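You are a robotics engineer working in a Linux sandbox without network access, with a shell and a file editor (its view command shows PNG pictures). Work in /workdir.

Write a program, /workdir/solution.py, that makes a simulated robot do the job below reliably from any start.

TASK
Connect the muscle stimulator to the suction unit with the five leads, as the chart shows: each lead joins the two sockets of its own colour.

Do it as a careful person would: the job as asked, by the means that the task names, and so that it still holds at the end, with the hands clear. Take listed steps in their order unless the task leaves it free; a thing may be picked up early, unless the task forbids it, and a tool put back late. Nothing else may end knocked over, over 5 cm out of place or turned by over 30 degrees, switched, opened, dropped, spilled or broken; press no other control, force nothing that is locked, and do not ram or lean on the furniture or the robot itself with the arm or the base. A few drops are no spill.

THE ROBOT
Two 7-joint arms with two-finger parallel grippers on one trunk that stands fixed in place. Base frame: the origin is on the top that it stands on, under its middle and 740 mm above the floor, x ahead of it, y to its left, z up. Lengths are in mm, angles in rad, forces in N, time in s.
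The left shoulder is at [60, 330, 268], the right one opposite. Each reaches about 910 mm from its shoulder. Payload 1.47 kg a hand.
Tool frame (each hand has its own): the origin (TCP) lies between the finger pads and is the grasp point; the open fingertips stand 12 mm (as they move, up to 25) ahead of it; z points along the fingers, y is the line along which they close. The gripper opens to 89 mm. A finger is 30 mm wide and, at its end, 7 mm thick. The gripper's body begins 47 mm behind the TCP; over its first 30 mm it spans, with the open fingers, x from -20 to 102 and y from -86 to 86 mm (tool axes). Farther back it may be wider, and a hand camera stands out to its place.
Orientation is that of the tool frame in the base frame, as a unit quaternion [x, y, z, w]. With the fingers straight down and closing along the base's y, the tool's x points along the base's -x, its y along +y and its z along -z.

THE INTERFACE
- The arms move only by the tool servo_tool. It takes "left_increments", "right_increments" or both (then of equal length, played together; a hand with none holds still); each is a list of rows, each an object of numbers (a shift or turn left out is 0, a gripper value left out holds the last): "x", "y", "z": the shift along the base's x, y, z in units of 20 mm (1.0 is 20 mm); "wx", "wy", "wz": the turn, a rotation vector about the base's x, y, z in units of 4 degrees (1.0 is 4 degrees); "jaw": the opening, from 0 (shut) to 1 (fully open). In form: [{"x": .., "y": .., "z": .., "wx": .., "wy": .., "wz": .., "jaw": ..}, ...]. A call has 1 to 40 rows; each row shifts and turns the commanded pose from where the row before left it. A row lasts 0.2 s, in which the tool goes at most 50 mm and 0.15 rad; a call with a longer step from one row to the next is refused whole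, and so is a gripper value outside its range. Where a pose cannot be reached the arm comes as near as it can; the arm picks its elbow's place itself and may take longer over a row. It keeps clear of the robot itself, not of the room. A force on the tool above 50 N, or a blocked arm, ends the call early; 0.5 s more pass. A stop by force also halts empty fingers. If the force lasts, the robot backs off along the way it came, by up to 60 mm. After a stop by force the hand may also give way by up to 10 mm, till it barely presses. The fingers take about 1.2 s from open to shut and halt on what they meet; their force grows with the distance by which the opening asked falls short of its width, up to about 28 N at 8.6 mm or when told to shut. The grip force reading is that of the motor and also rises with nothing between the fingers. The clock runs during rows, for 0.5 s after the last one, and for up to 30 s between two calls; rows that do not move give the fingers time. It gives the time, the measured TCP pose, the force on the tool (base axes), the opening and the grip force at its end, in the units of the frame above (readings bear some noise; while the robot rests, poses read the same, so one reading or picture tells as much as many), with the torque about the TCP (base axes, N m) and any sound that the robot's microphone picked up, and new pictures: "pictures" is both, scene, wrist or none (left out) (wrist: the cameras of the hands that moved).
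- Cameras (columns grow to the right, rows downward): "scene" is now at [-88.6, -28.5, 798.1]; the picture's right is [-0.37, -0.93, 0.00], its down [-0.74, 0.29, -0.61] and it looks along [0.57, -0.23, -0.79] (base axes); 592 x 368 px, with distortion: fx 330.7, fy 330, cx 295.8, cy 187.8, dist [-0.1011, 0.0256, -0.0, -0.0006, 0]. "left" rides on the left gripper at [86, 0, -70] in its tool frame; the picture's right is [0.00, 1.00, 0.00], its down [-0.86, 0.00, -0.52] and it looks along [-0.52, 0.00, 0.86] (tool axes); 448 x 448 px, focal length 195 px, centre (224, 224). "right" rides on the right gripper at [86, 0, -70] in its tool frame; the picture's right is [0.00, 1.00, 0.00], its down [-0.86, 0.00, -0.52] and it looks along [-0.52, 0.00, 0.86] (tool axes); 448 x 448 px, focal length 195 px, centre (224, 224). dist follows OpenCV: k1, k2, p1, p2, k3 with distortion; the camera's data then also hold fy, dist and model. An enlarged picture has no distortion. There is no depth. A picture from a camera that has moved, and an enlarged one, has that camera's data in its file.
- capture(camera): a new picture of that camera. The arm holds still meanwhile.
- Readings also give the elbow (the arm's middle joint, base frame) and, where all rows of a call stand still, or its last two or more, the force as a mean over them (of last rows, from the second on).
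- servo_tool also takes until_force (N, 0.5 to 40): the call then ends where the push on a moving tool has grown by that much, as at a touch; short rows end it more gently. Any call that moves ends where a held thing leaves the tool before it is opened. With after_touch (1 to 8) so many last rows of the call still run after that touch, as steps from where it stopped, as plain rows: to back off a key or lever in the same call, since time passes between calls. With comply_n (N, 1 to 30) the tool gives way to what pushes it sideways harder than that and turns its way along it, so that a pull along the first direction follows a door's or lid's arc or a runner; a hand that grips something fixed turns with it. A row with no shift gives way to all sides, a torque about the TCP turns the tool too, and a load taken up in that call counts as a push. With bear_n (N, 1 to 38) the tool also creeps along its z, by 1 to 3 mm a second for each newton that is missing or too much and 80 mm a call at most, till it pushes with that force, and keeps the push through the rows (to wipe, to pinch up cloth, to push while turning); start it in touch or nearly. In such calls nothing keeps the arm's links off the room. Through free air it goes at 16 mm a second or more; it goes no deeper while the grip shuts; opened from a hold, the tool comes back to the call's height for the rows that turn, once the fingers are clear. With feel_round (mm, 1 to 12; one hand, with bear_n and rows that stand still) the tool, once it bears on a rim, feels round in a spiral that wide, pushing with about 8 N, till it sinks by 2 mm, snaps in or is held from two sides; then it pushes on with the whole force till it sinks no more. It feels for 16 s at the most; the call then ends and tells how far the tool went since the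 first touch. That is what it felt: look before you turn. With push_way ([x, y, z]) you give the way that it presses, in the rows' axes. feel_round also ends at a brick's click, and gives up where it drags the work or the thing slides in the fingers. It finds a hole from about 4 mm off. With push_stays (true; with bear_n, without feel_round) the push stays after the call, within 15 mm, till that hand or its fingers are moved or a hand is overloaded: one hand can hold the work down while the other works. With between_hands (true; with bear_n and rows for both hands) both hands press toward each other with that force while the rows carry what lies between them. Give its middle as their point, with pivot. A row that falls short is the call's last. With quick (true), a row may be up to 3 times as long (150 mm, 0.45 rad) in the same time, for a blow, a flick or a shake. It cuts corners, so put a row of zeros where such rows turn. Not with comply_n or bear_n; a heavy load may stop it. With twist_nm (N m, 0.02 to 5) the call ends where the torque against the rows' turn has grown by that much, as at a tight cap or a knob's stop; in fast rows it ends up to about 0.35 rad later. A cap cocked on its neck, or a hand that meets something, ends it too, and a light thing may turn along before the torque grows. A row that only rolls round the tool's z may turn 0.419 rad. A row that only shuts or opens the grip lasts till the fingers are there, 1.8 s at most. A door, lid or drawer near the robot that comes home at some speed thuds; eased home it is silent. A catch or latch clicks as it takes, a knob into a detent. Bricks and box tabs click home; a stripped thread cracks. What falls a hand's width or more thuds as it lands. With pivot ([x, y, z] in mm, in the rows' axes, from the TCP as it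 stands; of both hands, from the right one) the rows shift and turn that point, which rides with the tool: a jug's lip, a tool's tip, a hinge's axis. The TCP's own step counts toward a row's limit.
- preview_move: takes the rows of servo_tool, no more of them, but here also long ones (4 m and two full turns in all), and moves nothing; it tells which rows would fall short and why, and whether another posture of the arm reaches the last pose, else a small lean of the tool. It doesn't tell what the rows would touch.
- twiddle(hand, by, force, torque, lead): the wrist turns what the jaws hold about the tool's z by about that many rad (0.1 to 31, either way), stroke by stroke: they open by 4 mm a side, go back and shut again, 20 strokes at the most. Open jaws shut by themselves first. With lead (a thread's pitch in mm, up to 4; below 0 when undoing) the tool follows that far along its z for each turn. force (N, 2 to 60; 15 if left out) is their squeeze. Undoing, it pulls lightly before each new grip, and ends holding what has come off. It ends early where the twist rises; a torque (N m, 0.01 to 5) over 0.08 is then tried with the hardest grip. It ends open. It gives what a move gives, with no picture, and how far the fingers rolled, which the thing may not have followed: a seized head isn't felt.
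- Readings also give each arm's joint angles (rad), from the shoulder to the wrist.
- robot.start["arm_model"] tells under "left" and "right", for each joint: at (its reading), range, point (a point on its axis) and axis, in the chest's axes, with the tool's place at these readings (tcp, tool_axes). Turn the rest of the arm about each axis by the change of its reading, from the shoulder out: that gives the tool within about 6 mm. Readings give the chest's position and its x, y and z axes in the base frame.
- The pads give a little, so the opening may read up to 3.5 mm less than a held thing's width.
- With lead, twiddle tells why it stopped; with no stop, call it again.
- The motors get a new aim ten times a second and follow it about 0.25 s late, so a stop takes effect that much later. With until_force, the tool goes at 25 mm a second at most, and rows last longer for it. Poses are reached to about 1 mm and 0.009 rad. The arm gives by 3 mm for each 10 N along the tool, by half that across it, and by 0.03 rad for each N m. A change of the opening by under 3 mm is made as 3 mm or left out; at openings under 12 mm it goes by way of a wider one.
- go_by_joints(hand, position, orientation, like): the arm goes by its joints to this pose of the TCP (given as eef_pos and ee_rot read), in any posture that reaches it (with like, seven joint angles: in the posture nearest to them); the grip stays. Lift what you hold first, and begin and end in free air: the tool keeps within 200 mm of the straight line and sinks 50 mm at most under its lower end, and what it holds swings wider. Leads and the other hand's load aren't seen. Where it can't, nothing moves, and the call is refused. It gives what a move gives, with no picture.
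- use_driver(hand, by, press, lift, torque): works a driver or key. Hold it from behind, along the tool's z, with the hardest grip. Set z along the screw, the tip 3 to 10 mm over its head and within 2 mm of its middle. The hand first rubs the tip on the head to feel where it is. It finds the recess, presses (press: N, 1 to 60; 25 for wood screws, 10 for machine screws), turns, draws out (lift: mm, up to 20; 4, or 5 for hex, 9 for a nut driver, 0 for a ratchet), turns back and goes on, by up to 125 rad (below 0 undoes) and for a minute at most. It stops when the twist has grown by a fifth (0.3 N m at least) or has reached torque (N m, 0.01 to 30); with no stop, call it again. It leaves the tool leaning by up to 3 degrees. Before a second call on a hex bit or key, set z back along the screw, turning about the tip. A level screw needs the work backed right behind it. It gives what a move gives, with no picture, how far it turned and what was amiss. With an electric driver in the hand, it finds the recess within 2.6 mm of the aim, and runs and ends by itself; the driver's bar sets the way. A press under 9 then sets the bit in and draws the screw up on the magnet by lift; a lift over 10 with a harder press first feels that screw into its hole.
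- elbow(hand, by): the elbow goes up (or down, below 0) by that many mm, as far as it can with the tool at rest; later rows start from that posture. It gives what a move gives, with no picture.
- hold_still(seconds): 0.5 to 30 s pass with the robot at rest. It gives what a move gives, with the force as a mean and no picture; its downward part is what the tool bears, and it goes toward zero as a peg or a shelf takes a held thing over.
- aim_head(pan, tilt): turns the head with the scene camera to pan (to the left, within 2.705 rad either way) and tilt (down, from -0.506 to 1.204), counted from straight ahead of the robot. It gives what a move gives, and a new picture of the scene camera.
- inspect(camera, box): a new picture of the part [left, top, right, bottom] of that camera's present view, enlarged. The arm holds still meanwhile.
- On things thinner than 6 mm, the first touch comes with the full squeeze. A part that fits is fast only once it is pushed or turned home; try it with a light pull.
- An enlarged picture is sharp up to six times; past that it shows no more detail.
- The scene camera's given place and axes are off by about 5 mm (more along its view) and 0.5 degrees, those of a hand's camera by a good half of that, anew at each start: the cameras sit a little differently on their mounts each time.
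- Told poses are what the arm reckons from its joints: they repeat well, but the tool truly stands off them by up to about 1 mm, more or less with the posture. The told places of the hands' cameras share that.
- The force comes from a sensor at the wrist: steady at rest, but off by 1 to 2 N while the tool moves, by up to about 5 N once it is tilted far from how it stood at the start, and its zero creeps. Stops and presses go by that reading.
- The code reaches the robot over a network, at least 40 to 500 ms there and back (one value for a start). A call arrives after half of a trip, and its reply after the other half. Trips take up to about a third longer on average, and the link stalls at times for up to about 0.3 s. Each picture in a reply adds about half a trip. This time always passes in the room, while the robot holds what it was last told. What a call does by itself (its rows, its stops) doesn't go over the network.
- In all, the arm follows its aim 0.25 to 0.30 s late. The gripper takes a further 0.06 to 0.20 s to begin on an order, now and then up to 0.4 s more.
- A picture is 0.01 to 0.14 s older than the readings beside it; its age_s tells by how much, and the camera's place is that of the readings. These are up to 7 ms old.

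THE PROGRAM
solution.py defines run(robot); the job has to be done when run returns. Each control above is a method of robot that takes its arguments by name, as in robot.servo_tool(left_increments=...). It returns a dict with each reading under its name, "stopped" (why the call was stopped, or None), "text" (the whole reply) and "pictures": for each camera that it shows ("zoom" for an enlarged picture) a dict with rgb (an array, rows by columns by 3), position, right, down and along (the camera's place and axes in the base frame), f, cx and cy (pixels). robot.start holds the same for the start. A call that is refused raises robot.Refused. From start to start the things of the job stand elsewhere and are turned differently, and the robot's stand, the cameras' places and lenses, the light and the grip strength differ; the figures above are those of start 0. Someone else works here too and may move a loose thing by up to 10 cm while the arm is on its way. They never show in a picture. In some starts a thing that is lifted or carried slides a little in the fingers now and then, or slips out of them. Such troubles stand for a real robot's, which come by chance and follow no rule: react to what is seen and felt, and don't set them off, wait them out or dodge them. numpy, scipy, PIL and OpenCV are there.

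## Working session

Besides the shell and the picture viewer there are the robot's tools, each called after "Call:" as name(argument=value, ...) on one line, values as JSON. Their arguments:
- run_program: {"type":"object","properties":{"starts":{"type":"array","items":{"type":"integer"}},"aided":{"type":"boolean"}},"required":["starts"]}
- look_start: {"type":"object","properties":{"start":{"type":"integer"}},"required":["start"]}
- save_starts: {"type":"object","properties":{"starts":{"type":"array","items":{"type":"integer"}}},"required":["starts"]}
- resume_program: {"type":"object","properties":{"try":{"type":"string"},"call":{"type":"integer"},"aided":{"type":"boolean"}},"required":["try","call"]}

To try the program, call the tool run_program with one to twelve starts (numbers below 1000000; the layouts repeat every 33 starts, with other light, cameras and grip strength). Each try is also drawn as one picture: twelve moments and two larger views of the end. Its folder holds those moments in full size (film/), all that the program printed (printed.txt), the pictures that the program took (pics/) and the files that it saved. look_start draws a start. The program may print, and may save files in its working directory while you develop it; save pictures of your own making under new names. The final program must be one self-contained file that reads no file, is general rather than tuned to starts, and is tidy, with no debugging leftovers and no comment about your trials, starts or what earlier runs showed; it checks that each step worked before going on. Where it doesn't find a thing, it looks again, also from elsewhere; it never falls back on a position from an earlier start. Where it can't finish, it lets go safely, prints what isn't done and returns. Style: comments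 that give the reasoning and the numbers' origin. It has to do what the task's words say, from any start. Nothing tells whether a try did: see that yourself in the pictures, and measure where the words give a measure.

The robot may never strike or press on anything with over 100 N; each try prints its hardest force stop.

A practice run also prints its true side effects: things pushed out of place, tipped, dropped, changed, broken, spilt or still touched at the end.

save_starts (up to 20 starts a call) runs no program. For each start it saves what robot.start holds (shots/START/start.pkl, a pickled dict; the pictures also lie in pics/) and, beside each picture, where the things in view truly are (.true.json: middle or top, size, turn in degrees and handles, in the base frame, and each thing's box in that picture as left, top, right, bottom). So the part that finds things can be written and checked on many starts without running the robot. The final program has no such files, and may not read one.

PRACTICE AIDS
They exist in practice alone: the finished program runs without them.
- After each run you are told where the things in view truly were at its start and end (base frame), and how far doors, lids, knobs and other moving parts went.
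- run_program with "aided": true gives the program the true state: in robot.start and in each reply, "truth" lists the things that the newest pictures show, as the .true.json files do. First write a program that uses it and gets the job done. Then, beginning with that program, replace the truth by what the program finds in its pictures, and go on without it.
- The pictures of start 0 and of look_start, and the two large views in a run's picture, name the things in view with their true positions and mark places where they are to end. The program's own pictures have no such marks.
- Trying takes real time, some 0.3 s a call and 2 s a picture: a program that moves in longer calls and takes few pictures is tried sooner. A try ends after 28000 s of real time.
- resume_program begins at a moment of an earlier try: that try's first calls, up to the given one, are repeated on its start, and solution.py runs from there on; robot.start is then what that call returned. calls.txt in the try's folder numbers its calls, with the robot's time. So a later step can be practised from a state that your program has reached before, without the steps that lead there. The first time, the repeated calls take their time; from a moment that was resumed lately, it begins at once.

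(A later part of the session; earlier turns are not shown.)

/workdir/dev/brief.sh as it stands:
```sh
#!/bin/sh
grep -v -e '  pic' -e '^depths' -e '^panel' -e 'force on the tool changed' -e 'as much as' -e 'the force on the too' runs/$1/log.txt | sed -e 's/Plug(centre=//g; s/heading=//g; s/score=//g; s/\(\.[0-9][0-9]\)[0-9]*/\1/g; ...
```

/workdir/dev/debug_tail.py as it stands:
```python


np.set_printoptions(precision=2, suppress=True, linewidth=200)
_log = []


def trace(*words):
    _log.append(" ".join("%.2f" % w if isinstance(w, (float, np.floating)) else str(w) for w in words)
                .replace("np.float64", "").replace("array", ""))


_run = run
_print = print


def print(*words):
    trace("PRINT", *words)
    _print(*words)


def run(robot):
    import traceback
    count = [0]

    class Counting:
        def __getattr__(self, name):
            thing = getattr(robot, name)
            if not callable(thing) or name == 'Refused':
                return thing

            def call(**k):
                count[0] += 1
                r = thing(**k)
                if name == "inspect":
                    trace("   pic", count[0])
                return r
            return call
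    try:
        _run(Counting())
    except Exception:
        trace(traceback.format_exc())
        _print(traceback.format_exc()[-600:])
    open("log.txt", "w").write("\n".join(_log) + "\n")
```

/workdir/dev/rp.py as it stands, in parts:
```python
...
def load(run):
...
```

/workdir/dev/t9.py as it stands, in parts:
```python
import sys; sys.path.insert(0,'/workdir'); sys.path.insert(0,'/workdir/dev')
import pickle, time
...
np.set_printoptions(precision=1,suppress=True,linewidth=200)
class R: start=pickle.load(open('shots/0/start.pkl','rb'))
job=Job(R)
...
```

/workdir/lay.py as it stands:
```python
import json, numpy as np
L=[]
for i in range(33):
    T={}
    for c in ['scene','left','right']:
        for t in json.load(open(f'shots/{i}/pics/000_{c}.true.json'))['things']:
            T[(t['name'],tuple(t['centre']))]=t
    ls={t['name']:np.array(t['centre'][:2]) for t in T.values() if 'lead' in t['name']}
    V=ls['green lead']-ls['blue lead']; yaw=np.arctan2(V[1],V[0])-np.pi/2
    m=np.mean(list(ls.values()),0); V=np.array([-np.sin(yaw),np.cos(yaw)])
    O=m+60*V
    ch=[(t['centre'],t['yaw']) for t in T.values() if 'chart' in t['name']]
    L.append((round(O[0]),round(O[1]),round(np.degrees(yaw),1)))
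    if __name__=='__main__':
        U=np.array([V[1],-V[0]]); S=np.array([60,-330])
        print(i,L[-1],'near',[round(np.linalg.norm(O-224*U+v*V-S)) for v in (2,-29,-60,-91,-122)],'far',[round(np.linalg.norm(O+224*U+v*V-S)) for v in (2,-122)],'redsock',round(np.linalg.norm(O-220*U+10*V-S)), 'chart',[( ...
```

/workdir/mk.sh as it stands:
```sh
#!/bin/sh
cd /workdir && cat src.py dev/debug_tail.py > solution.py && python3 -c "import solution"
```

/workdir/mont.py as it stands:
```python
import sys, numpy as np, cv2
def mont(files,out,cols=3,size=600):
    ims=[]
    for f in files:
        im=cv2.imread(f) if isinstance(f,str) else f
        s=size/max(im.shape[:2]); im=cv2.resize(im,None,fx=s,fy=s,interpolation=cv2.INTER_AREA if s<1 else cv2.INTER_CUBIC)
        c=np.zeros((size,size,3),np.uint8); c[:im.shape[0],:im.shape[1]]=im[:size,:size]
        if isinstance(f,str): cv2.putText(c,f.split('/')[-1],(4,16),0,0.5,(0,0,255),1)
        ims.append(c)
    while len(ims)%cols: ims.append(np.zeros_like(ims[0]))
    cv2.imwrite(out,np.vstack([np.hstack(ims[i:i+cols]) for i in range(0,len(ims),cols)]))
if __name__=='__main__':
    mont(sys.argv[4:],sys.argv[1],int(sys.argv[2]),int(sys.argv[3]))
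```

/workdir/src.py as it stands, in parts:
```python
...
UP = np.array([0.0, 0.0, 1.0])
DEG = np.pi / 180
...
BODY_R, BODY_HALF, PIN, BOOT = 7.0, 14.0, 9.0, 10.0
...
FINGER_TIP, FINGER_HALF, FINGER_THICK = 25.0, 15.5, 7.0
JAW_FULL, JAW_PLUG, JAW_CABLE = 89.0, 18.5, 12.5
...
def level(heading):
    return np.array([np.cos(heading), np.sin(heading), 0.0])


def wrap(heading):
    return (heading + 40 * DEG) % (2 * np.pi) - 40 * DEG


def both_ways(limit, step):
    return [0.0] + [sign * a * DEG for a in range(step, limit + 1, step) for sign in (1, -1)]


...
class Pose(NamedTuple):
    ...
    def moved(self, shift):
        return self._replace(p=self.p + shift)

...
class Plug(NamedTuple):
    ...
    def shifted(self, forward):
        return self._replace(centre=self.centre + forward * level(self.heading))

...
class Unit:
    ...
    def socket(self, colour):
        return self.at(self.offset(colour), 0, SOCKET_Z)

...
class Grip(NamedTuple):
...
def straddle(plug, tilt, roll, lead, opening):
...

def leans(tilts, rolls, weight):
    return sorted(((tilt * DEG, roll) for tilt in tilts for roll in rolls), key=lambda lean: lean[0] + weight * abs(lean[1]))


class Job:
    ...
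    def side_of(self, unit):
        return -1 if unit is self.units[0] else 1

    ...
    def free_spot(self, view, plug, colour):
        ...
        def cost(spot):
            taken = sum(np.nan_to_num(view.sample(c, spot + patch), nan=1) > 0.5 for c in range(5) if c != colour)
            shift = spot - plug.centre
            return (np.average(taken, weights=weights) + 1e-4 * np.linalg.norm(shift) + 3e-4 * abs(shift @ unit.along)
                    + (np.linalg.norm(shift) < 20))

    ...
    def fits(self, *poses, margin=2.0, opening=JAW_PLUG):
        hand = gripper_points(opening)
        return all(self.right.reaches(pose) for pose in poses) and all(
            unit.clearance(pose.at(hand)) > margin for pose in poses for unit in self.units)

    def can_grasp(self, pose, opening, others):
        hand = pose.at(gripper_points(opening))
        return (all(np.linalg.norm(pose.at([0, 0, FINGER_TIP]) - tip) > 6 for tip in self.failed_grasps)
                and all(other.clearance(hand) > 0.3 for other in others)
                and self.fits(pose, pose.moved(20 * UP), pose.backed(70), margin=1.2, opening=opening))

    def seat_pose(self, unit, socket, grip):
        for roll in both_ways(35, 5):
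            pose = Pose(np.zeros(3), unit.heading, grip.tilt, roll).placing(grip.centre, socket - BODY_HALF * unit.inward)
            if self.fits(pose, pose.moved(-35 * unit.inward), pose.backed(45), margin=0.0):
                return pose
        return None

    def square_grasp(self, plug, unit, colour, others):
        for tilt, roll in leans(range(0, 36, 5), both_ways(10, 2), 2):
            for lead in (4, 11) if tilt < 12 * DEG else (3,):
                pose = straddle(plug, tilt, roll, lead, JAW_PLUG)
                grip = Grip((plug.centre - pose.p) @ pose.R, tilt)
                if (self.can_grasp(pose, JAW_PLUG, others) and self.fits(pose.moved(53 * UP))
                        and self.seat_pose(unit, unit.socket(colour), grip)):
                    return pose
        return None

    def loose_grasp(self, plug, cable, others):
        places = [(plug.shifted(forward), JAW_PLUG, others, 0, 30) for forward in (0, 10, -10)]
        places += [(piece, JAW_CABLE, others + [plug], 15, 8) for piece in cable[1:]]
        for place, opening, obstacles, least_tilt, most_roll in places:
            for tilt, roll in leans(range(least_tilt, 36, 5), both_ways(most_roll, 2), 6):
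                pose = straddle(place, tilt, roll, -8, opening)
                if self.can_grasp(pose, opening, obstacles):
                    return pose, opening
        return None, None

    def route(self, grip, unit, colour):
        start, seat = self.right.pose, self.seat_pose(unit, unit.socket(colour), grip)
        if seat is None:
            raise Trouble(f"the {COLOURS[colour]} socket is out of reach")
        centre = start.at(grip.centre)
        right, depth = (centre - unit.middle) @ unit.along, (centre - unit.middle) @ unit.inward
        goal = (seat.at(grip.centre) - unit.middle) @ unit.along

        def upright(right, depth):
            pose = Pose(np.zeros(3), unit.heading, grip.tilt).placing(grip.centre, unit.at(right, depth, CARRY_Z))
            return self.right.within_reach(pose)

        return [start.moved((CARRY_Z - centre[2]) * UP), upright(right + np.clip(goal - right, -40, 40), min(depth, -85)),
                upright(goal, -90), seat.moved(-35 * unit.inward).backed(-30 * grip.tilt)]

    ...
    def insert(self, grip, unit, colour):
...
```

```bash
cd /workdir && python3 - <<'EOF'
s=open('src.py').read()
s=s.replace('''def leans(tilts, rolls, weight):''','''def bite(pose, plug):
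    axis = (plug.centre + np.outer(np.arange(-BODY_HALF, BODY_HALF, 0.5), level(plug.heading)) - pose.p) @ pose.R
    return 0.5 * np.sum((abs(axis[:, 0]) < FINGER_HALF) & (axis[:, 2] < FINGER_TIP))


def leans(tilts, rolls, weight):''')
s=s.replace('''                if (self.can_grasp(pose, JAW_PLUG, others) and self.fits(pose.moved(53 * UP))''','''                if (bite(pose, plug) > 9 and self.can_grasp(pose, JAW_PLUG, others) and self.fits(pose.moved(53 * UP))''')
s=s.replace('''                if self.can_grasp(pose, opening, obstacles):
                    return pose, opening''','''                if (opening == JAW_CABLE or bite(pose, plug) > 7) and self.can_grasp(pose, opening, obstacles):
                    return pose, opening''')
s=s.replace("3e-4 * abs(shift @ unit.along)","2e-3 * abs(shift @ unit.along)")
open('src.py','w').write(s)
EOF
cat > dev/t8.py <<'EOF'
import sys; sys.path.insert(0,'/workdir')
import pickle, time
from src import *
from lay import L
np.set_printoptions(precision=0,suppress=True,linewidth=200)
class R: start=pickle.load(open('shots/0/start.pkl','rb'))
job=Job(R)
lanes={2:2,1:-29,4:-60,0:-91,3:-122}
for i,(x,y,yaw) in enumerate(L):
    a=yaw*DEG; O=np.array([x,y,0.]); U,V=level(a),level(a+90*DEG)
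    job.units=near,far=[Unit(np.r_[(O+s*130*U+35.5*V)[:2],a],c) for s,c in ((-1,[0,1,3,2,4]),(1,[1,0,2,3,4]))]
    order=[(near,3),(far,3),(far,0),(near,4),(near,1),(far,1),(near,2),(far,2),(far,4),(near,0)]
    P={(u,c):Plug(O+job.side_of(u)*228*U+lanes[c]*V+17*UP, wrap(a+(np.pi if u is near else 0)),1) for u,c in order}
    out=[]; t=time.time()
    for unit,c in order:
        plug=P.pop((unit,c)); others=[p for p in P.values() if np.linalg.norm(p.centre-plug.centre)<50]
        txt=''
        pose=job.square_grasp(plug,unit,c,others)
        if not pose:
            lo,op=job.loose_grasp(plug,[],others)
            txt=('%.0f/%.0f>'%tuple(np.degrees(lo[2:])) if lo else 'NONE>')
            plug=plug._replace(centre=plug.centre-(40 if unit is near else 130-35)*V*0-45*V); pose=job.square_grasp(plug,unit,c,[])
        if pose:
            grip=Grip((plug.centre-pose.p)@pose.R,pose.tilt)
            txt+='%.0f/%.0fs%.0f'%(*np.degrees(pose[2:]),np.degrees(job.seat_pose(unit,unit.socket(c),grip).roll))
        else: txt+='!'
        unit.depths[c]=9
        out.append(txt.replace('-0','0'))
    print(i,' '.join(out),'%.0fs'%(time.time()-t))
EOF
cd dev && cp t8.py /tmp/x.py && cd .. && PYTHONPATH=dev python3 dev/t8.py; python3 dev/t9.py
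```

```text
[array([ 456.9, -338.8,    0.6]), array([ 671.2, -192. ,    0.6])]
11 2 4 [217.3   0.   10. ] [217.3  10.    8. ] 18.5 [31.8 28.   0. ] [0.5 0.  0.  0.1]
24 3 4 None [32.1 20.   0. ] 12.5 [-16.8 -37.6   0. ] [0.5 0.  0.2 0.1]
34 2 4 None [40.9 25.   4. ] 12.5 [ 49.2 -58.7   0. ] [0.6 0.  0.2 0.1]
30 2 5 None [33.4 25.   0. ] 18.5 [-24.3 -38.8   0. ] [0.5 0.  0.  0.1]Traceback (most recent call last):
  File "/workdir/dev/t8.py", line 3, in <module>
    from src import *
  File "/workdir/src.py", line 4, in <module>
    import cv2
ModuleNotFoundError: No module named 'cv2'
```

```bash
cd /workdir && echo $PYTHONPATH; python3 dev/t8.py
```

```text
0 10/0s0 0/0s0 0/0s0 10/0s0 10/0s0 0/0s0 NONE>10/0s0 0/20>0/0s0 0/0s0 10/0s10 1s
1 25/0s5 0/0s0 0/0s0 25/0s0 25/0s15 0/0s0 NONE>25/0s0 0/20>0/0s0 0/0s0 25/0s25 1s
2 20/0s5 0/0s0 0/0s0 25/0s0 20/0s10 0/0s0 NONE>20/2s0 0/20>0/0s0 0/0s0 20/0s20 1s
3 10/0s0 0/0s0 0/0s0 15/0s0 15/-2s5 0/0s0 NONE>15/0s0 0/20>0/0s0 0/0s0 10/0s15 1s
4 10/0s0 0/0s0 0/0s0 10/0s0 10/0s0 0/0s0 NONE>10/0s0 0/20>0/0s0 0/0s0 10/0s10 1s
5 15/0s5 0/0s0 0/0s0 20/-2s0 25/0s10 0/0s0 NONE>25/0s0 0/20>0/0s0 0/0s0 20/0s20 1s
6 0/0s0 5/0s0 5/0s0 0/0s0 0/0s0 0/0s0 0/-20>0/0s0 5/20>0/0s0 0/-2s0 0/0s0 0s
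7 5/0s0 0/0s0 0/0s0 10/0s0 10/0s0 0/0s0 10/-20>10/0s0 0/20>0/0s0 0/0s0 10/0s10 0s
8 0/0s0 0/0s0 0/0s0 5/-2s0 10/0s0 0/0s0 10/-20>10/0s0 0/20>0/0s0 0/0s0 5/0s10 0s
9 10/0s0 0/0s0 0/0s0 10/-2s0 15/0s5 0/0s0 NONE>15/0s0 0/20>0/0s0 0/0s0 10/0s15 1s
10 5/0s0 0/0s0 0/0s0 5/0s0 5/0s0 0/0s0 10/-20>5/0s0 0/20>0/0s0 0/0s0 5/0s5 0s
11 0/0s0 0/0s0 0/0s0 5/0s0 5/0s0 0/0s0 5/-20>5/0s0 5/20>0/0s0 0/0s0 0/0s5 0s
12 0/-2s0 0/0s0 0/0s0 5/0s0 10/0s0 0/0s0 10/-20>5/0s0 0/20>0/0s0 0/0s0 5/0s5 0s
13 20/-2s5 0/0s0 0/0s0 25/0s0 25/0s15 0/0s0 NONE>25/0s0 0/20>0/0s0 0/0s0 25/0s25 1s
14 25/0s10 0/0s0 0/0s0 25/0s0 25/0s20 0/0s0 NONE>25/0s0 0/20>0/0s0 0/0s0 25/0s30 1s
15 5/0s0 0/0s0 0/0s0 10/0s0 10/0s0 0/0s0 10/-20>10/0s0 0/20>0/0s0 0/0s0 5/-2s10 1s
16 5/0s0 0/0s0 0/0s0 5/0s0 5/0s0 0/0s0 10/-20>5/0s0 0/20>0/0s0 0/0s0 5/0s5 0s
17 5/0s0 0/0s0 0/0s0 10/0s0 10/0s0 0/0s0 10/-20>10/0s0 0/20>0/0s0 0/0s0 5/0s10 1s
18 10/0s0 0/0s0 0/0s0 10/-2s0 15/0s5 0/0s0 NONE>15/0s0 0/20>0/0s0 0/0s0 10/0s10 1s
19 25/0s5 0/0s0 0/0s0 25/0s0 25/0s15 0/0s0 NONE>25/0s0 0/20>0/0s0 0/0s0 25/0s30 1s
20 5/0s0 0/0s0 0/0s0 5/0s0 5/0s0 0/0s0 10/-20>5/0s0 0/20>0/0s0 0/0s0 5/0s5 0s
21 5/0s0 0/0s0 0/0s0 10/0s0 10/0s0 0/0s0 NONE>10/0s0 0/20>0/0s0 0/0s0 10/0s10 1s
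22 10/0s0 0/0s0 0/0s0 10/0s0 10/0s5 0/0s0 NONE>10/0s0 0/20>0/0s0 0/0s0 10/0s10 1s
23 20/0s0 0/0s0 0/0s0 20/0s0 15/0s10 0/0s0 NONE>15/2s0 0/20>0/0s0 0/0s0 20/0s20 1s
24 10/0s0 0/0s0 0/0s0 10/0s0 10/0s0 0/0s0 NONE>10/0s0 0/20>0/0s0 0/0s0 10/0s10 1s
25 0/0s0 0/0s0 0/0s0 10/0s0 10/0s0 0/0s0 10/-20>10/0s0 0/20>0/0s0 0/0s0 5/0s10 0s
26 5/0s0 0/0s0 0/0s0 5/0s0 10/0s0 0/0s0 10/-20>5/0s0 0/20>0/0s0 0/0s0 5/0s5 0s
27 20/0s5 0/0s0 0/0s0 25/0s0 25/0s15 0/0s0 NONE>25/0s0 0/20>0/0s0 0/0s0 25/0s20 1s
28 10/0s0 0/0s0 0/0s0 10/0s0 5/0s0 0/0s0 NONE>5/2s0 0/20>0/0s0 0/0s0 10/0s10 1s
29 0/0s0 25/0s-15 20/0s0 0/0s0 0/0s0 10/0s0 0/-20>0/0s0 NONE>10/0s0 15/0s-20 0/0s0 1s
30 0/0s0 0/0s0 0/0s0 5/0s0 5/0s0 0/0s0 5/-20>5/0s0 0/20>0/0s0 0/0s0 0/-2s5 0s
31 10/0s0 0/0s0 0/0s0 10/0s0 5/0s0 0/0s0 NONE>10/0s0 0/20>0/0s0 0/0s0 10/0s10 1s
32 0/0s0 0/0s0 0/0s0 0/0s0 0/0s0 0/0s0 5/-20>0/0s0 5/20>0/0s0 0/0s-5 0/0s0 0s
```

```bash
cd /workdir && for r in 017_start14 017_start0; do dev/brief.sh $r 170 | grep -A16 -e '==.*0 green' | head -24; echo; done
```

```text
== 0 green 66.40
plug ([ 193.24, -267.5 , 17. ]), (3.00), (0.70)) near [([ 193.2 , -266.71, 17. ]), (2.98), (0.80))]
grasp [171.17 30. -22. ]
down [-0.53 0.02 1.65] [ 0.3 -0.2 -0.5] [ 0.7 -0.43 -0.97 2.99 -0.01 0.95 -0.06]
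shut 13.20 28.20 [ 0.2 -0.8 2.3]
aside [-10.02 -62.64 0. ]
plug ([ 183.18, -329.35, 17. ]), (2.98), (0.80)) near [([ 184.11, -330.54, 17. ]), (3.02), (0.82))]
grasp [173.39 25. 0. ]
off 1.51 [ 0.48 -0.54 -0.64 2.99 -0.31 1.07 0.3 ]
down [-0.22 0.54 -0.11] [-0.4 -0.8 3.1] [ 0.51 -0.43 -0.67 3. -0.29 0.96 0.28]
shut 14.00 27.60 [0.1 0.6 2.5]
in hand [ 0.19 -0.02 -0.15] -1.97 0.43
socket [-0.12 -0.57] 0.87
seat [80.91 25.24 0. ]
heard snap
push 20 True 6.76 [ 0.47 -0.41 -0.62 2.95 0.4 0.55 1.28]
== 0 blue 117.60

== 0 green 52.70
plug ([ 246.24, -236.55, 17. ]), (3.28), (0.72)) near [([ 246.62, -236.43, 17. ]), (3.28), (0.84))]
grasp [188.08 15. -20. ]
down [ 0.24 0.2 -1.03] [0.4 0.1 1. ] [ 0.48 -0.3 -0.38 2.96 0.34 0.76 -0.34]
shut 14.10 27.80 [-0.4 -0.1 2.9]
aside [ 8.34 -62.58 0. ]
plug ([ 254.95, -299.02, 17. ]), (3.28), (0.84)) near [([ 254.47, -300.71, 17. ]), (3.33), (0.85))]
grasp [191.31 10. 0. ]
down [0.93 0.73 0.29] [-1.2 2.1 3.2] [ 0.27 -0.36 -0.13 3.01 -0.09 0.66 0.03]
shut 14.10 27.60 [ 1.2 -1. 2.9]
in hand [-0.01 -0.11 0.17] 3.63 0.64
socket [ 0.29 -1.72] 0.97
seat [97.59 9.69 0. ]
heard snap
push 20 True 9.44 [ 0.12 -0.11 0.17 2.69 0.35 0.56 1.45]
== 0 blue 92.30
plug ([ 263.38, -359.92, 17. ]), (3.29), (0.81)) near [([ 263.49, -359.77, 17. ]), (3.29), (0.85))]
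```

```bash
cd /workdir && python3 - <<'EOF'
s=open('src.py').read()
old=s[s.index("    def loose_grasp("):s.index("    def route(")]
new='''    def loose_grasp(self, plug, cable, others):
        body = [plug.shifted(forward) for forward in (0, 10, -10)]
        places = [(place, JAW_PLUG, others, 0, 10) for place in body]
        places += [(piece, JAW_CABLE, others + [plug], 15, 8) for piece in cable[1:]]
        places += [(place, JAW_PLUG, others, 0, 26) for place in body]
        for place, opening, obstacles, least_tilt, most_roll in places:
            for tilt, roll in leans(range(least_tilt, 36, 5), both_ways(most_roll, 2), 6):
                pose = straddle(place, tilt, roll, -8, opening)
                if self.can_grasp(pose, opening, obstacles):
                    return pose, opening
        return None, None

'''
s=s.replace(old,new)
open('src.py','w').write(s)
EOF
python3 dev/t8.py | awk '{print $1,$8,$9,$12}' | column -c 200; ./mk.sh
```

```text
bash: column: command not found
```

```bash
cd /workdir && python3 dev/t8.py | awk '{printf "%s %s %s | ", $1,$8,$9} NR%3==0{print ""}'
```

```text
0 15/-20>10/0s0 0/20>0/0s0 | 1 30/-22>25/0s0 0/20>0/0s0 | 2 25/-22>20/2s0 0/20>0/0s0 | 
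3 15/-20>15/0s0 0/20>0/0s0 | 4 15/-20>10/0s0 0/20>0/0s0 | 5 20/-22>25/0s0 0/20>0/0s0 | 
6 0/-20>0/0s0 5/20>0/0s0 | 7 10/-20>10/0s0 0/20>0/0s0 | 8 10/-20>10/0s0 0/20>0/0s0 | 
9 15/-20>15/0s0 0/20>0/0s0 | 10 10/-20>5/0s0 0/20>0/0s0 | 11 5/-20>5/0s0 5/20>0/0s0 | 
12 10/-20>5/0s0 0/20>0/0s0 | 13 25/-22>25/0s0 0/20>0/0s0 | 14 30/-22>25/0s0 0/20>0/0s0 | 
15 10/-20>10/0s0 0/20>0/0s0 | 16 10/-20>5/0s0 0/20>0/0s0 | 17 10/-20>10/0s0 0/20>0/0s0 | 
18 15/-20>15/0s0 0/20>0/0s0 | 19 30/-22>25/0s0 0/20>0/0s0 | 20 10/-20>5/0s0 0/20>0/0s0 | 
21 15/-20>10/0s0 0/20>0/0s0 | 22 15/-20>10/0s0 0/20>0/0s0 | 23 20/-22>15/2s0 0/20>0/0s0 | 
24 15/-20>10/0s0 0/20>0/0s0 | 25 10/-20>10/0s0 0/20>0/0s0 | 26 10/-20>5/0s0 0/20>0/0s0 | 
27 25/-22>25/0s0 0/20>0/0s0 | 28 15/-20>5/2s0 0/20>0/0s0 | 29 0/-20>0/0s0 20/22>10/0s0 | 
30 5/-20>5/0s0 0/20>0/0s0 | 31 15/-20>10/0s0 0/20>0/0s0 | 32 5/-20>0/0s0 5/20>0/0s0 | 
```

Call:
run_program(starts=[29,14,9,16,6,19])

```text
start 29: the program ran to its end; ended at 604 s after 280 calls; force stops 0; side effects: none; picture: runs/021_start29/film.png
truly, at the start (base frame, mm): red lead middle [635.0, -368.0, 13.0]; red plug middle [448.0, -499.0, 17.0], turned 126.0 degrees; red plug middle [823.0, -236.0, 17.0], turned 126.0 degrees; yellow lead middle [600.0, -317.0, 13.0]; yellow plug middle [413.0, -448.0, 17.0], turned 125.0 degrees; yellow plug middle [787.0, -186.0, 17.0], turned -56.0 degrees; blue lead middle [654.0, -393.0, 13.0]; blue plug middle [466.0, -524.0, 17.0], turned -59.0 degrees; blue plug middle [841.0, -262.0, 17.0], turned -56.0 degrees; green lead middle [582.0, -291.0, 13.0]; green plug middle [395.0, -423.0, 17.0], turned 125.0 degrees; black lead middle [617.0, -342.0, 13.0]; black plug middle [430.0, -474.0, 17.0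], turned -86.0 degrees; black plug middle [805.0, -211.0, 17.0], turned -56.0 degrees; muscle stimulator middle [425.0, -294.0, 59.0], turned 35.0 degrees; wiring chart middle [387.0, -21.0, 133.0], turned 15.0 degrees
truly, at the end (base frame, mm): red lead middle [574.0, -394.0, 33.0]; red plug middle [400.0, -410.0, 50.0], turned 36.0 degrees; red plug middle [631.0, -234.0, 53.0], turned 150.0 degrees; yellow lead middle [595.0, -372.0, 30.0]; yellow plug middle [436.0, -385.0, 50.0], turned 49.0 degrees; yellow plug middle [592.0, -250.0, 50.0], turned 29.0 degrees; blue lead middle [633.0, -355.0, 28.0]; blue plug middle [472.0, -360.0, 50.0], turned 175.0 degrees; blue plug middle [708.0, -188.0, 50.0], turned -2.0 degrees; green lead middle [622.0, -349.0, 27.0]; green plug middle [508.0, -335.0, 50.0], turned -148.0 degrees; green plug middle [670.0, -208.0, 50.0], turned 30.0 degrees; black lead middle [690.0, -332.0, 33.0]; black plug middle [544.0, -310.0, 50.0], turned 51.0 degrees; black plug middle [746.0, -172.0, 51.0], turned 20.0 degrees; muscle stimulator middle [433.0, -303.0, 59.0], turned 35.0 degrees
All ten plugs are home.

start 14: the program ran to its end; ended at 833 s after 385 calls; force stops 0; side effects: none; picture: runs/021_start14/film.png
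truly, at the start (base frame, mm): red lead middle [403.0, -396.0, 13.0]; red plug middle [177.0, -359.0, 17.0], turned 81.0 degrees; red plug middle [629.0, -434.0, 17.0], turned 82.0 degrees; yellow lead middle [413.0, -335.0, 13.0]; yellow plug middle [188.0, -297.0, 17.0], turned 81.0 degrees; yellow plug middle [639.0, -373.0, 17.0], turned -101.0 degrees; blue lead middle [398.0, -427.0, 13.0]; blue plug middle [172.0, -389.0, 17.0], turned 83.0 degrees; blue plug middle [624.0, -464.0, 17.0], turned -100.0 degrees; green lead middle [418.0, -304.0, 13.0]; green plug middle [193.0, -267.0, 17.0], turned 81.0 degrees; green plug middle [644.0, -342.0, 17.0], turned -100.0 degrees; black lead middle [408.0, -365.0, 13.0]; black plug middle [182.0, -328.0, 17.0], turned 84.0 degrees; black plug middle [634.0, -403.0, 17.0], turned -100.0 degrees; wiring chart middle [482.0, -30.0, 133.0], turned -8.0 degrees
truly, at the end (base frame, mm): red lead middle [354.0, -380.0, 31.0]; red plug middle [219.0, -261.0, 50.0], turned 167.0 degrees; red plug middle [518.0, -316.0, 50.0], turned 177.0 degrees; yellow lead middle [373.0, -386.0, 28.0]; yellow plug middle [262.0, -269.0, 50.0], turned 166.0 degrees; yellow plug middle [476.0, -308.0, 50.0], turned -177.0 degrees; blue lead middle [435.0, -392.0, 29.0]; blue plug middle [306.0, -277.0, 50.0], turned 166.0 degrees; blue plug middle [605.0, -332.0, 50.0], turned 179.0 degrees; green lead middle [432.0, -394.0, 21.0]; green plug middle [348.0, -285.0, 50.0], turned -5.0 degrees; green plug middle [628.0, -463.0, 17.0], turned -122.0 degrees; black lead middle [424.0, -391.0, 26.0]; black plug middle [391.0, -293.0, 50.0], turned 168.0 degrees; black plug middle [620.0, -423.0, 17.0], turned -98.0 degrees; muscle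 stimulator middle [318.0, -209.0, 59.0], turned -10.0 degrees
Trouble: the right arm does not get to its place.
Trouble: the right arm does not get to its place.
Trouble: the right arm does not get to its place.
Trouble: the right arm does not get to its place.
Trouble: the right arm does not get to its place.
Trouble: the right arm does not get to its place.
Trouble: the right arm does not get to its place.
Trouble: the right arm does not get to its place.
Trouble: the right arm does not get to its place.
Trouble: the right arm does not get to its place.
Trouble: the right arm does not get to its place.
Trouble: the right arm does not get to its place.
Trouble: the right arm does not get to its place.
Trouble: the right arm does not get to its place.
Trouble: the right arm does not get to its place.
Trouble: the right arm does not get to its place.
Trouble: the right arm does not get to its place.
Trouble: the right arm does not get to its place.
Trouble: the right arm does not get to its place.
Trouble: the right arm does not get to its place.
Trouble: the right arm does not get to its place.
Trouble: the right arm does not get to its place.
Trouble: the right arm does not get to its place.
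Trouble: the right arm does not get to its place.
Not plugged in: green at the suction unit, blue at the suction unit, black at the suction unit

start 9: the program ran to its end; ended at 438 s after 233 calls; force stops 0; side effects: none; picture: runs/021_start9/film.png
truly, at the start (base frame, mm): red lead middle [475.0, -307.0, 13.0]; red plug middle [251.0, -357.0, 17.0], turned 103.0 degrees; red plug middle [698.0, -257.0, 17.0], turned 104.0 degrees; yellow lead middle [461.0, -247.0, 13.0]; yellow plug middle [238.0, -297.0, 17.0], turned 103.0 degrees; yellow plug middle [684.0, -197.0, 17.0], turned -78.0 degrees; blue lead middle [482.0, -338.0, 13.0]; blue plug middle [258.0, -387.0, 17.0], turned 105.0 degrees; blue plug middle [705.0, -288.0, 17.0], turned -78.0 degrees; green lead middle [454.0, -216.0, 13.0]; green plug middle [231.0, -266.0, 17.0], turned 103.0 degrees; green plug middle [678.0, -167.0, 17.0], turned -78.0 degrees; black lead middle [467.0, -277.0, 13.0]; black plug middle [245.0, -327.0, 17.0], turned 106.0 degrees; black plug middle [691.0, -227.0, 17.0], turned -78.0 degrees; electrotherapy board middle [455.0, -218.0, 5.0], turned 13.0 degrees
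truly, at the end (base frame, mm): red lead middle [414.0, -308.0, 32.0]; red plug middle [244.0, -252.0, 50.0], turned 12.0 degrees; red plug middle [542.0, -187.0, 50.0], turned -132.0 degrees; yellow lead middle [434.0, -309.0, 28.0]; yellow plug middle [287.0, -243.0, 50.0], turned -175.0 degrees; yellow plug middle [499.0, -197.0, 50.0], turned 11.0 degrees; blue lead middle [496.0, -289.0, 27.0]; blue plug middle [330.0, -233.0, 50.0], turned 154.0 degrees; green lead middle [495.0, -297.0, 29.0]; green plug middle [373.0, -224.0, 50.0], turned 15.0 degrees; green plug middle [585.0, -178.0, 50.0], turned 13.0 degrees; black lead middle [548.0, -287.0, 31.0]; black plug middle [416.0, -215.0, 50.0], turned 31.0 degrees; muscle stimulator middle [315.0, -166.0, 59.0], turned 12.0 degrees; electrotherapy board middle [462.0, -226.0, 5.0], turned 12.0 degrees; wiring chart middle [349.0, 88.0, 133.0], turned 13.0 degrees
All ten plugs are home.

start 16: the program ran to its end; ended at 2314 s after 1201 calls; force stops 0; side effects: none; picture: runs/021_start16/film.png
truly, at the start (base frame, mm): red lead middle [502.0, -279.0, 13.0]; red plug middle [276.0, -311.0, 17.0], turned 99.0 degrees; red plug middle [729.0, -247.0, 17.0], turned 99.0 degrees; yellow lead middle [493.0, -218.0, 13.0]; yellow plug middle [267.0, -249.0, 17.0], turned 98.0 degrees; yellow plug middle [720.0, -186.0, 17.0], turned -83.0 degrees; blue lead middle [507.0, -310.0, 13.0]; blue plug middle [280.0, -341.0, 17.0], turned 100.0 degrees; blue plug middle [733.0, -278.0, 17.0], turned -83.0 degrees; green lead middle [489.0, -187.0, 13.0]; green plug middle [263.0, -219.0, 17.0], turned 98.0 degrees; green plug middle [716.0, -155.0, 17.0], turned -82.0 degrees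; black lead middle [497.0, -248.0, 13.0]; black plug middle [271.0, -280.0, 17.0], turned 102.0 degrees; black plug middle [725.0, -216.0, 17.0], turned -83.0 degrees; wiring chart middle [404.0, 152.0, 133.0], turned 1.0 degrees
truly, at the end (base frame, mm): red lead middle [476.0, -329.0, 20.0]; red plug middle [304.0, -222.0, 49.0], turned 34.0 degrees; yellow lead middle [476.0, -310.0, 28.0]; yellow plug middle [347.0, -217.0, 50.0], turned 4.0 degrees; yellow plug middle [563.0, -193.0, 50.0], turned 5.0 degrees; blue lead middle [552.0, -340.0, 20.0]; blue plug middle [392.0, -212.0, 50.0], turned -175.0 degrees; blue plug middle [757.0, -340.0, 17.0], turned -51.0 degrees; green lead middle [549.0, -300.0, 28.0]; green plug middle [435.0, -208.0, 50.0], turned -175.0 degrees; green plug middle [651.0, -183.0, 50.0], turned 0.0 degrees; black lead middle [578.0, -320.0, 15.0]; black plug middle [362.0, -317.0, 18.0], turned 68.0 degrees; black plug middle [751.0, -226.0, 19.0], turned 2.0 degrees; muscle stimulator middle [384.0, -143.0, 59.0], turned 6.0 degrees; electrotherapy board middle [522.0, -217.0, 5.0], turned 6.0 degrees
g has slipped in the fingers.
Trouble: the black plug has slipped in the fingers.
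Trouble: the yellow socket is not where it was.
Trouble: the yellow socket is not where it was.
Trouble: the yellow socket is not where it was.
Trouble: the yellow socket is not where it was.
Trouble: the yellow socket is not where it was.
Trouble: the yellow plug has slipped in the fingers.
Trouble: the yellow socket is not where it was.
Trouble: the black socket is not where it was.
Trouble: the black plug has slipped in the fingers.
Trouble: the black socket is not where it was.
Trouble: the black socket is not where it was.
Trouble: the blue socket is not where it was.
Trouble: the blue socket is not where it was.
Trouble: the blue socket is not where it was.
Trouble: the blue socket is not where it was.
Trouble: the red plug has slipped in the fingers.
Trouble: the red plug has slipped in the fingers.
Trouble: the red plug has slipped in the fingers.
Trouble: the red socket is not where it was.
Trouble: the black socket is not where it was.
Trouble: the black plug has slipped in the fingers.
Trouble: the fingers met something on the way down.
Trouble: the fingers met something on the way down.
Trouble: the yellow plug has slipped in the fingers.
Trouble: the yellow plug has slipped in the fingers.
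Trouble: the yellow socket is not where it was.
Trouble: the yellow plug has slipped in the fingers.
Trouble: the black plug has slipped in the fingers.
Trouble: the black plug has slipped in the fingers.
Trouble: the black plug has slipped in the fingers.
Trouble: the black plug has slipped in the fingers.
Trouble: the blue socket is not where it was.
Trouble: the blue socket is not where it was.
Trouble: the blue plug has slipped in the fingers.
Trouble: the blue socket is not where it was.
Trouble: the red plug is no longer there.
Trouble: the red plug has slipped in the fingers.
Trouble: the red socket is not where it was.
Trouble: the red socket is not where it was.
Trouble: the black plug has slipped in the fingers.
Trouble: the right arm was stopped on its way.
Trouble: the black plug has slipped in the fingers.
Trouble: the black plug has slipped in the fingers.
Trouble: the black socket is not where it was.
Trouble: the black socket is not where it was.
Trouble: the black plug's pin missed the hole.
Trouble: the black socket is not where it was.
Not plugged in: black at the muscle stimulator, red at the suction unit, blue at the suction unit, black at the suction unit

start 6: the program ran to its end; ended at 516 s after 240 calls; force stops 0; side effects: none; picture: runs/021_start6/film.png
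truly, at the start (base frame, mm): red lead middle [550.0, -359.0, 13.0]; red plug middle [328.0, -415.0, 17.0], turned 105.0 degrees; red plug middle [772.0, -302.0, 17.0], turned 105.0 degrees; yellow lead middle [534.0, -299.0, 13.0]; yellow plug middle [313.0, -355.0, 17.0], turned 105.0 degrees; yellow plug middle [756.0, -242.0, 17.0], turned -77.0 degrees; blue lead middle [558.0, -389.0, 13.0]; blue plug middle [336.0, -445.0, 17.0], turned 106.0 degrees; blue plug middle [779.0, -332.0, 17.0], turned -77.0 degrees; green lead middle [527.0, -268.0, 13.0]; green plug middle [305.0, -325.0, 17.0], turned 105.0 degrees; black lead middle [542.0, -328.0, 13.0]; black plug middle [320.0, -385.0, 17.0], turned 108.0 degrees; black plug middle [764.0, -272.0, 17.0], turned -77.0 degrees; wiring chart middle [406.0, 16.0, 133.0], turned 8.0 degrees; muscle stimulator middle [379.0, -215.0, 59.0], turned 14.0 degrees
truly, at the end (base frame, mm): red lead middle [494.0, -358.0, 34.0]; red plug middle [317.0, -309.0, 50.0], turned 14.0 degrees; red plug middle [614.0, -238.0, 50.0], turned -122.0 degrees; yellow lead middle [519.0, -352.0, 30.0]; yellow plug middle [360.0, -299.0, 50.0], turned 61.0 degrees; yellow plug middle [572.0, -248.0, 50.0], turned 14.0 degrees; blue lead middle [571.0, -342.0, 29.0]; blue plug middle [403.0, -289.0, 50.0], turned 160.0 degrees; green lead middle [569.0, -346.0, 30.0]; green plug middle [445.0, -279.0, 50.0], turned 16.0 degrees; green plug middle [657.0, -227.0, 50.0], turned 15.0 degrees; black lead middle [622.0, -337.0, 31.0]; black plug middle [489.0, -269.0, 50.0], turned 158.0 degrees; muscle stimulator middle [387.0, -222.0, 59.0], turned 13.0 degrees; wiring chart middle [406.0, 16.0, 133.0], turned 8.0 degrees;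 electrotherapy board middle [535.0, -279.0, 5.0], turned 14.0 degrees
All ten plugs are home.

start 19: the program ran to its end; ended at 591 s after 330 calls; force stops 0; side effects: none; picture: runs/021_start19/film.png
truly, at the start (base frame, mm): red lead middle [413.0, -304.0, 13.0]; red plug middle [184.0, -309.0, 17.0], turned 92.0 degrees; red plug middle [642.0, -299.0, 17.0], turned 92.0 degrees; yellow lead middle [411.0, -242.0, 13.0]; yellow plug middle [183.0, -247.0, 17.0], turned 92.0 degrees; yellow plug middle [640.0, -237.0, 17.0], turned -90.0 degrees; blue lead middle [414.0, -335.0, 13.0]; blue plug middle [185.0, -340.0, 17.0], turned -93.0 degrees; blue plug middle [642.0, -330.0, 17.0], turned -90.0 degrees; green lead middle [411.0, -211.0, 13.0]; green plug middle [182.0, -216.0, 17.0], turned 92.0 degrees; green plug middle [640.0, -206.0, 17.0], turned -89.0 degrees; black lead middle [412.0, -272.0, 13.0]; black plug middle [184.0, -278.0, 17.0], turned -120.0 degrees; black plug middle [641.0, -268.0, 17.0], turned -90.0 degrees; wiring chart middle [388.0, 103.0, 133.0], turned -13.0 degrees
truly, at the end (base frame, mm): red lead middle [358.0, -294.0, 33.0]; red plug middle [204.0, -204.0, 50.0], turned 179.0 degrees; red plug middle [506.0, -199.0, 50.0], turned -165.0 degrees; yellow lead middle [376.0, -299.0, 28.0]; yellow plug middle [247.0, -204.0, 50.0], turned 177.0 degrees; yellow plug middle [463.0, -202.0, 49.0], turned -164.0 degrees; blue lead middle [440.0, -293.0, 29.0]; blue plug middle [291.0, -203.0, 50.0], turned 171.0 degrees; blue plug middle [594.0, -199.0, 49.0], turned -156.0 degrees; green lead middle [432.0, -298.0, 30.0]; green plug middle [335.0, -203.0, 50.0], turned 4.0 degrees; green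 plug middle [551.0, -199.0, 50.0], turned 1.0 degrees; black lead middle [487.0, -298.0, 31.0]; black plug middle [379.0, -202.0, 50.0], turned 31.0 degrees; black plug middle [638.0, -199.0, 50.0], turned -1.0 degrees; muscle stimulator middle [291.0, -134.0, 59.0], turned 1.0 degrees
Trouble: the right arm does not get to its place.
Trouble: the right arm does not get to its place.
Trouble: the right arm does not get to its place.
Trouble: the right arm does not get to its place.
Trouble: the right arm does not get to its place.
Trouble: the right arm does not get to its place.
Trouble: the right arm does not get to its place.
Trouble: the right arm does not get to its place.
Not plugged in: yellow at the suction unit
```

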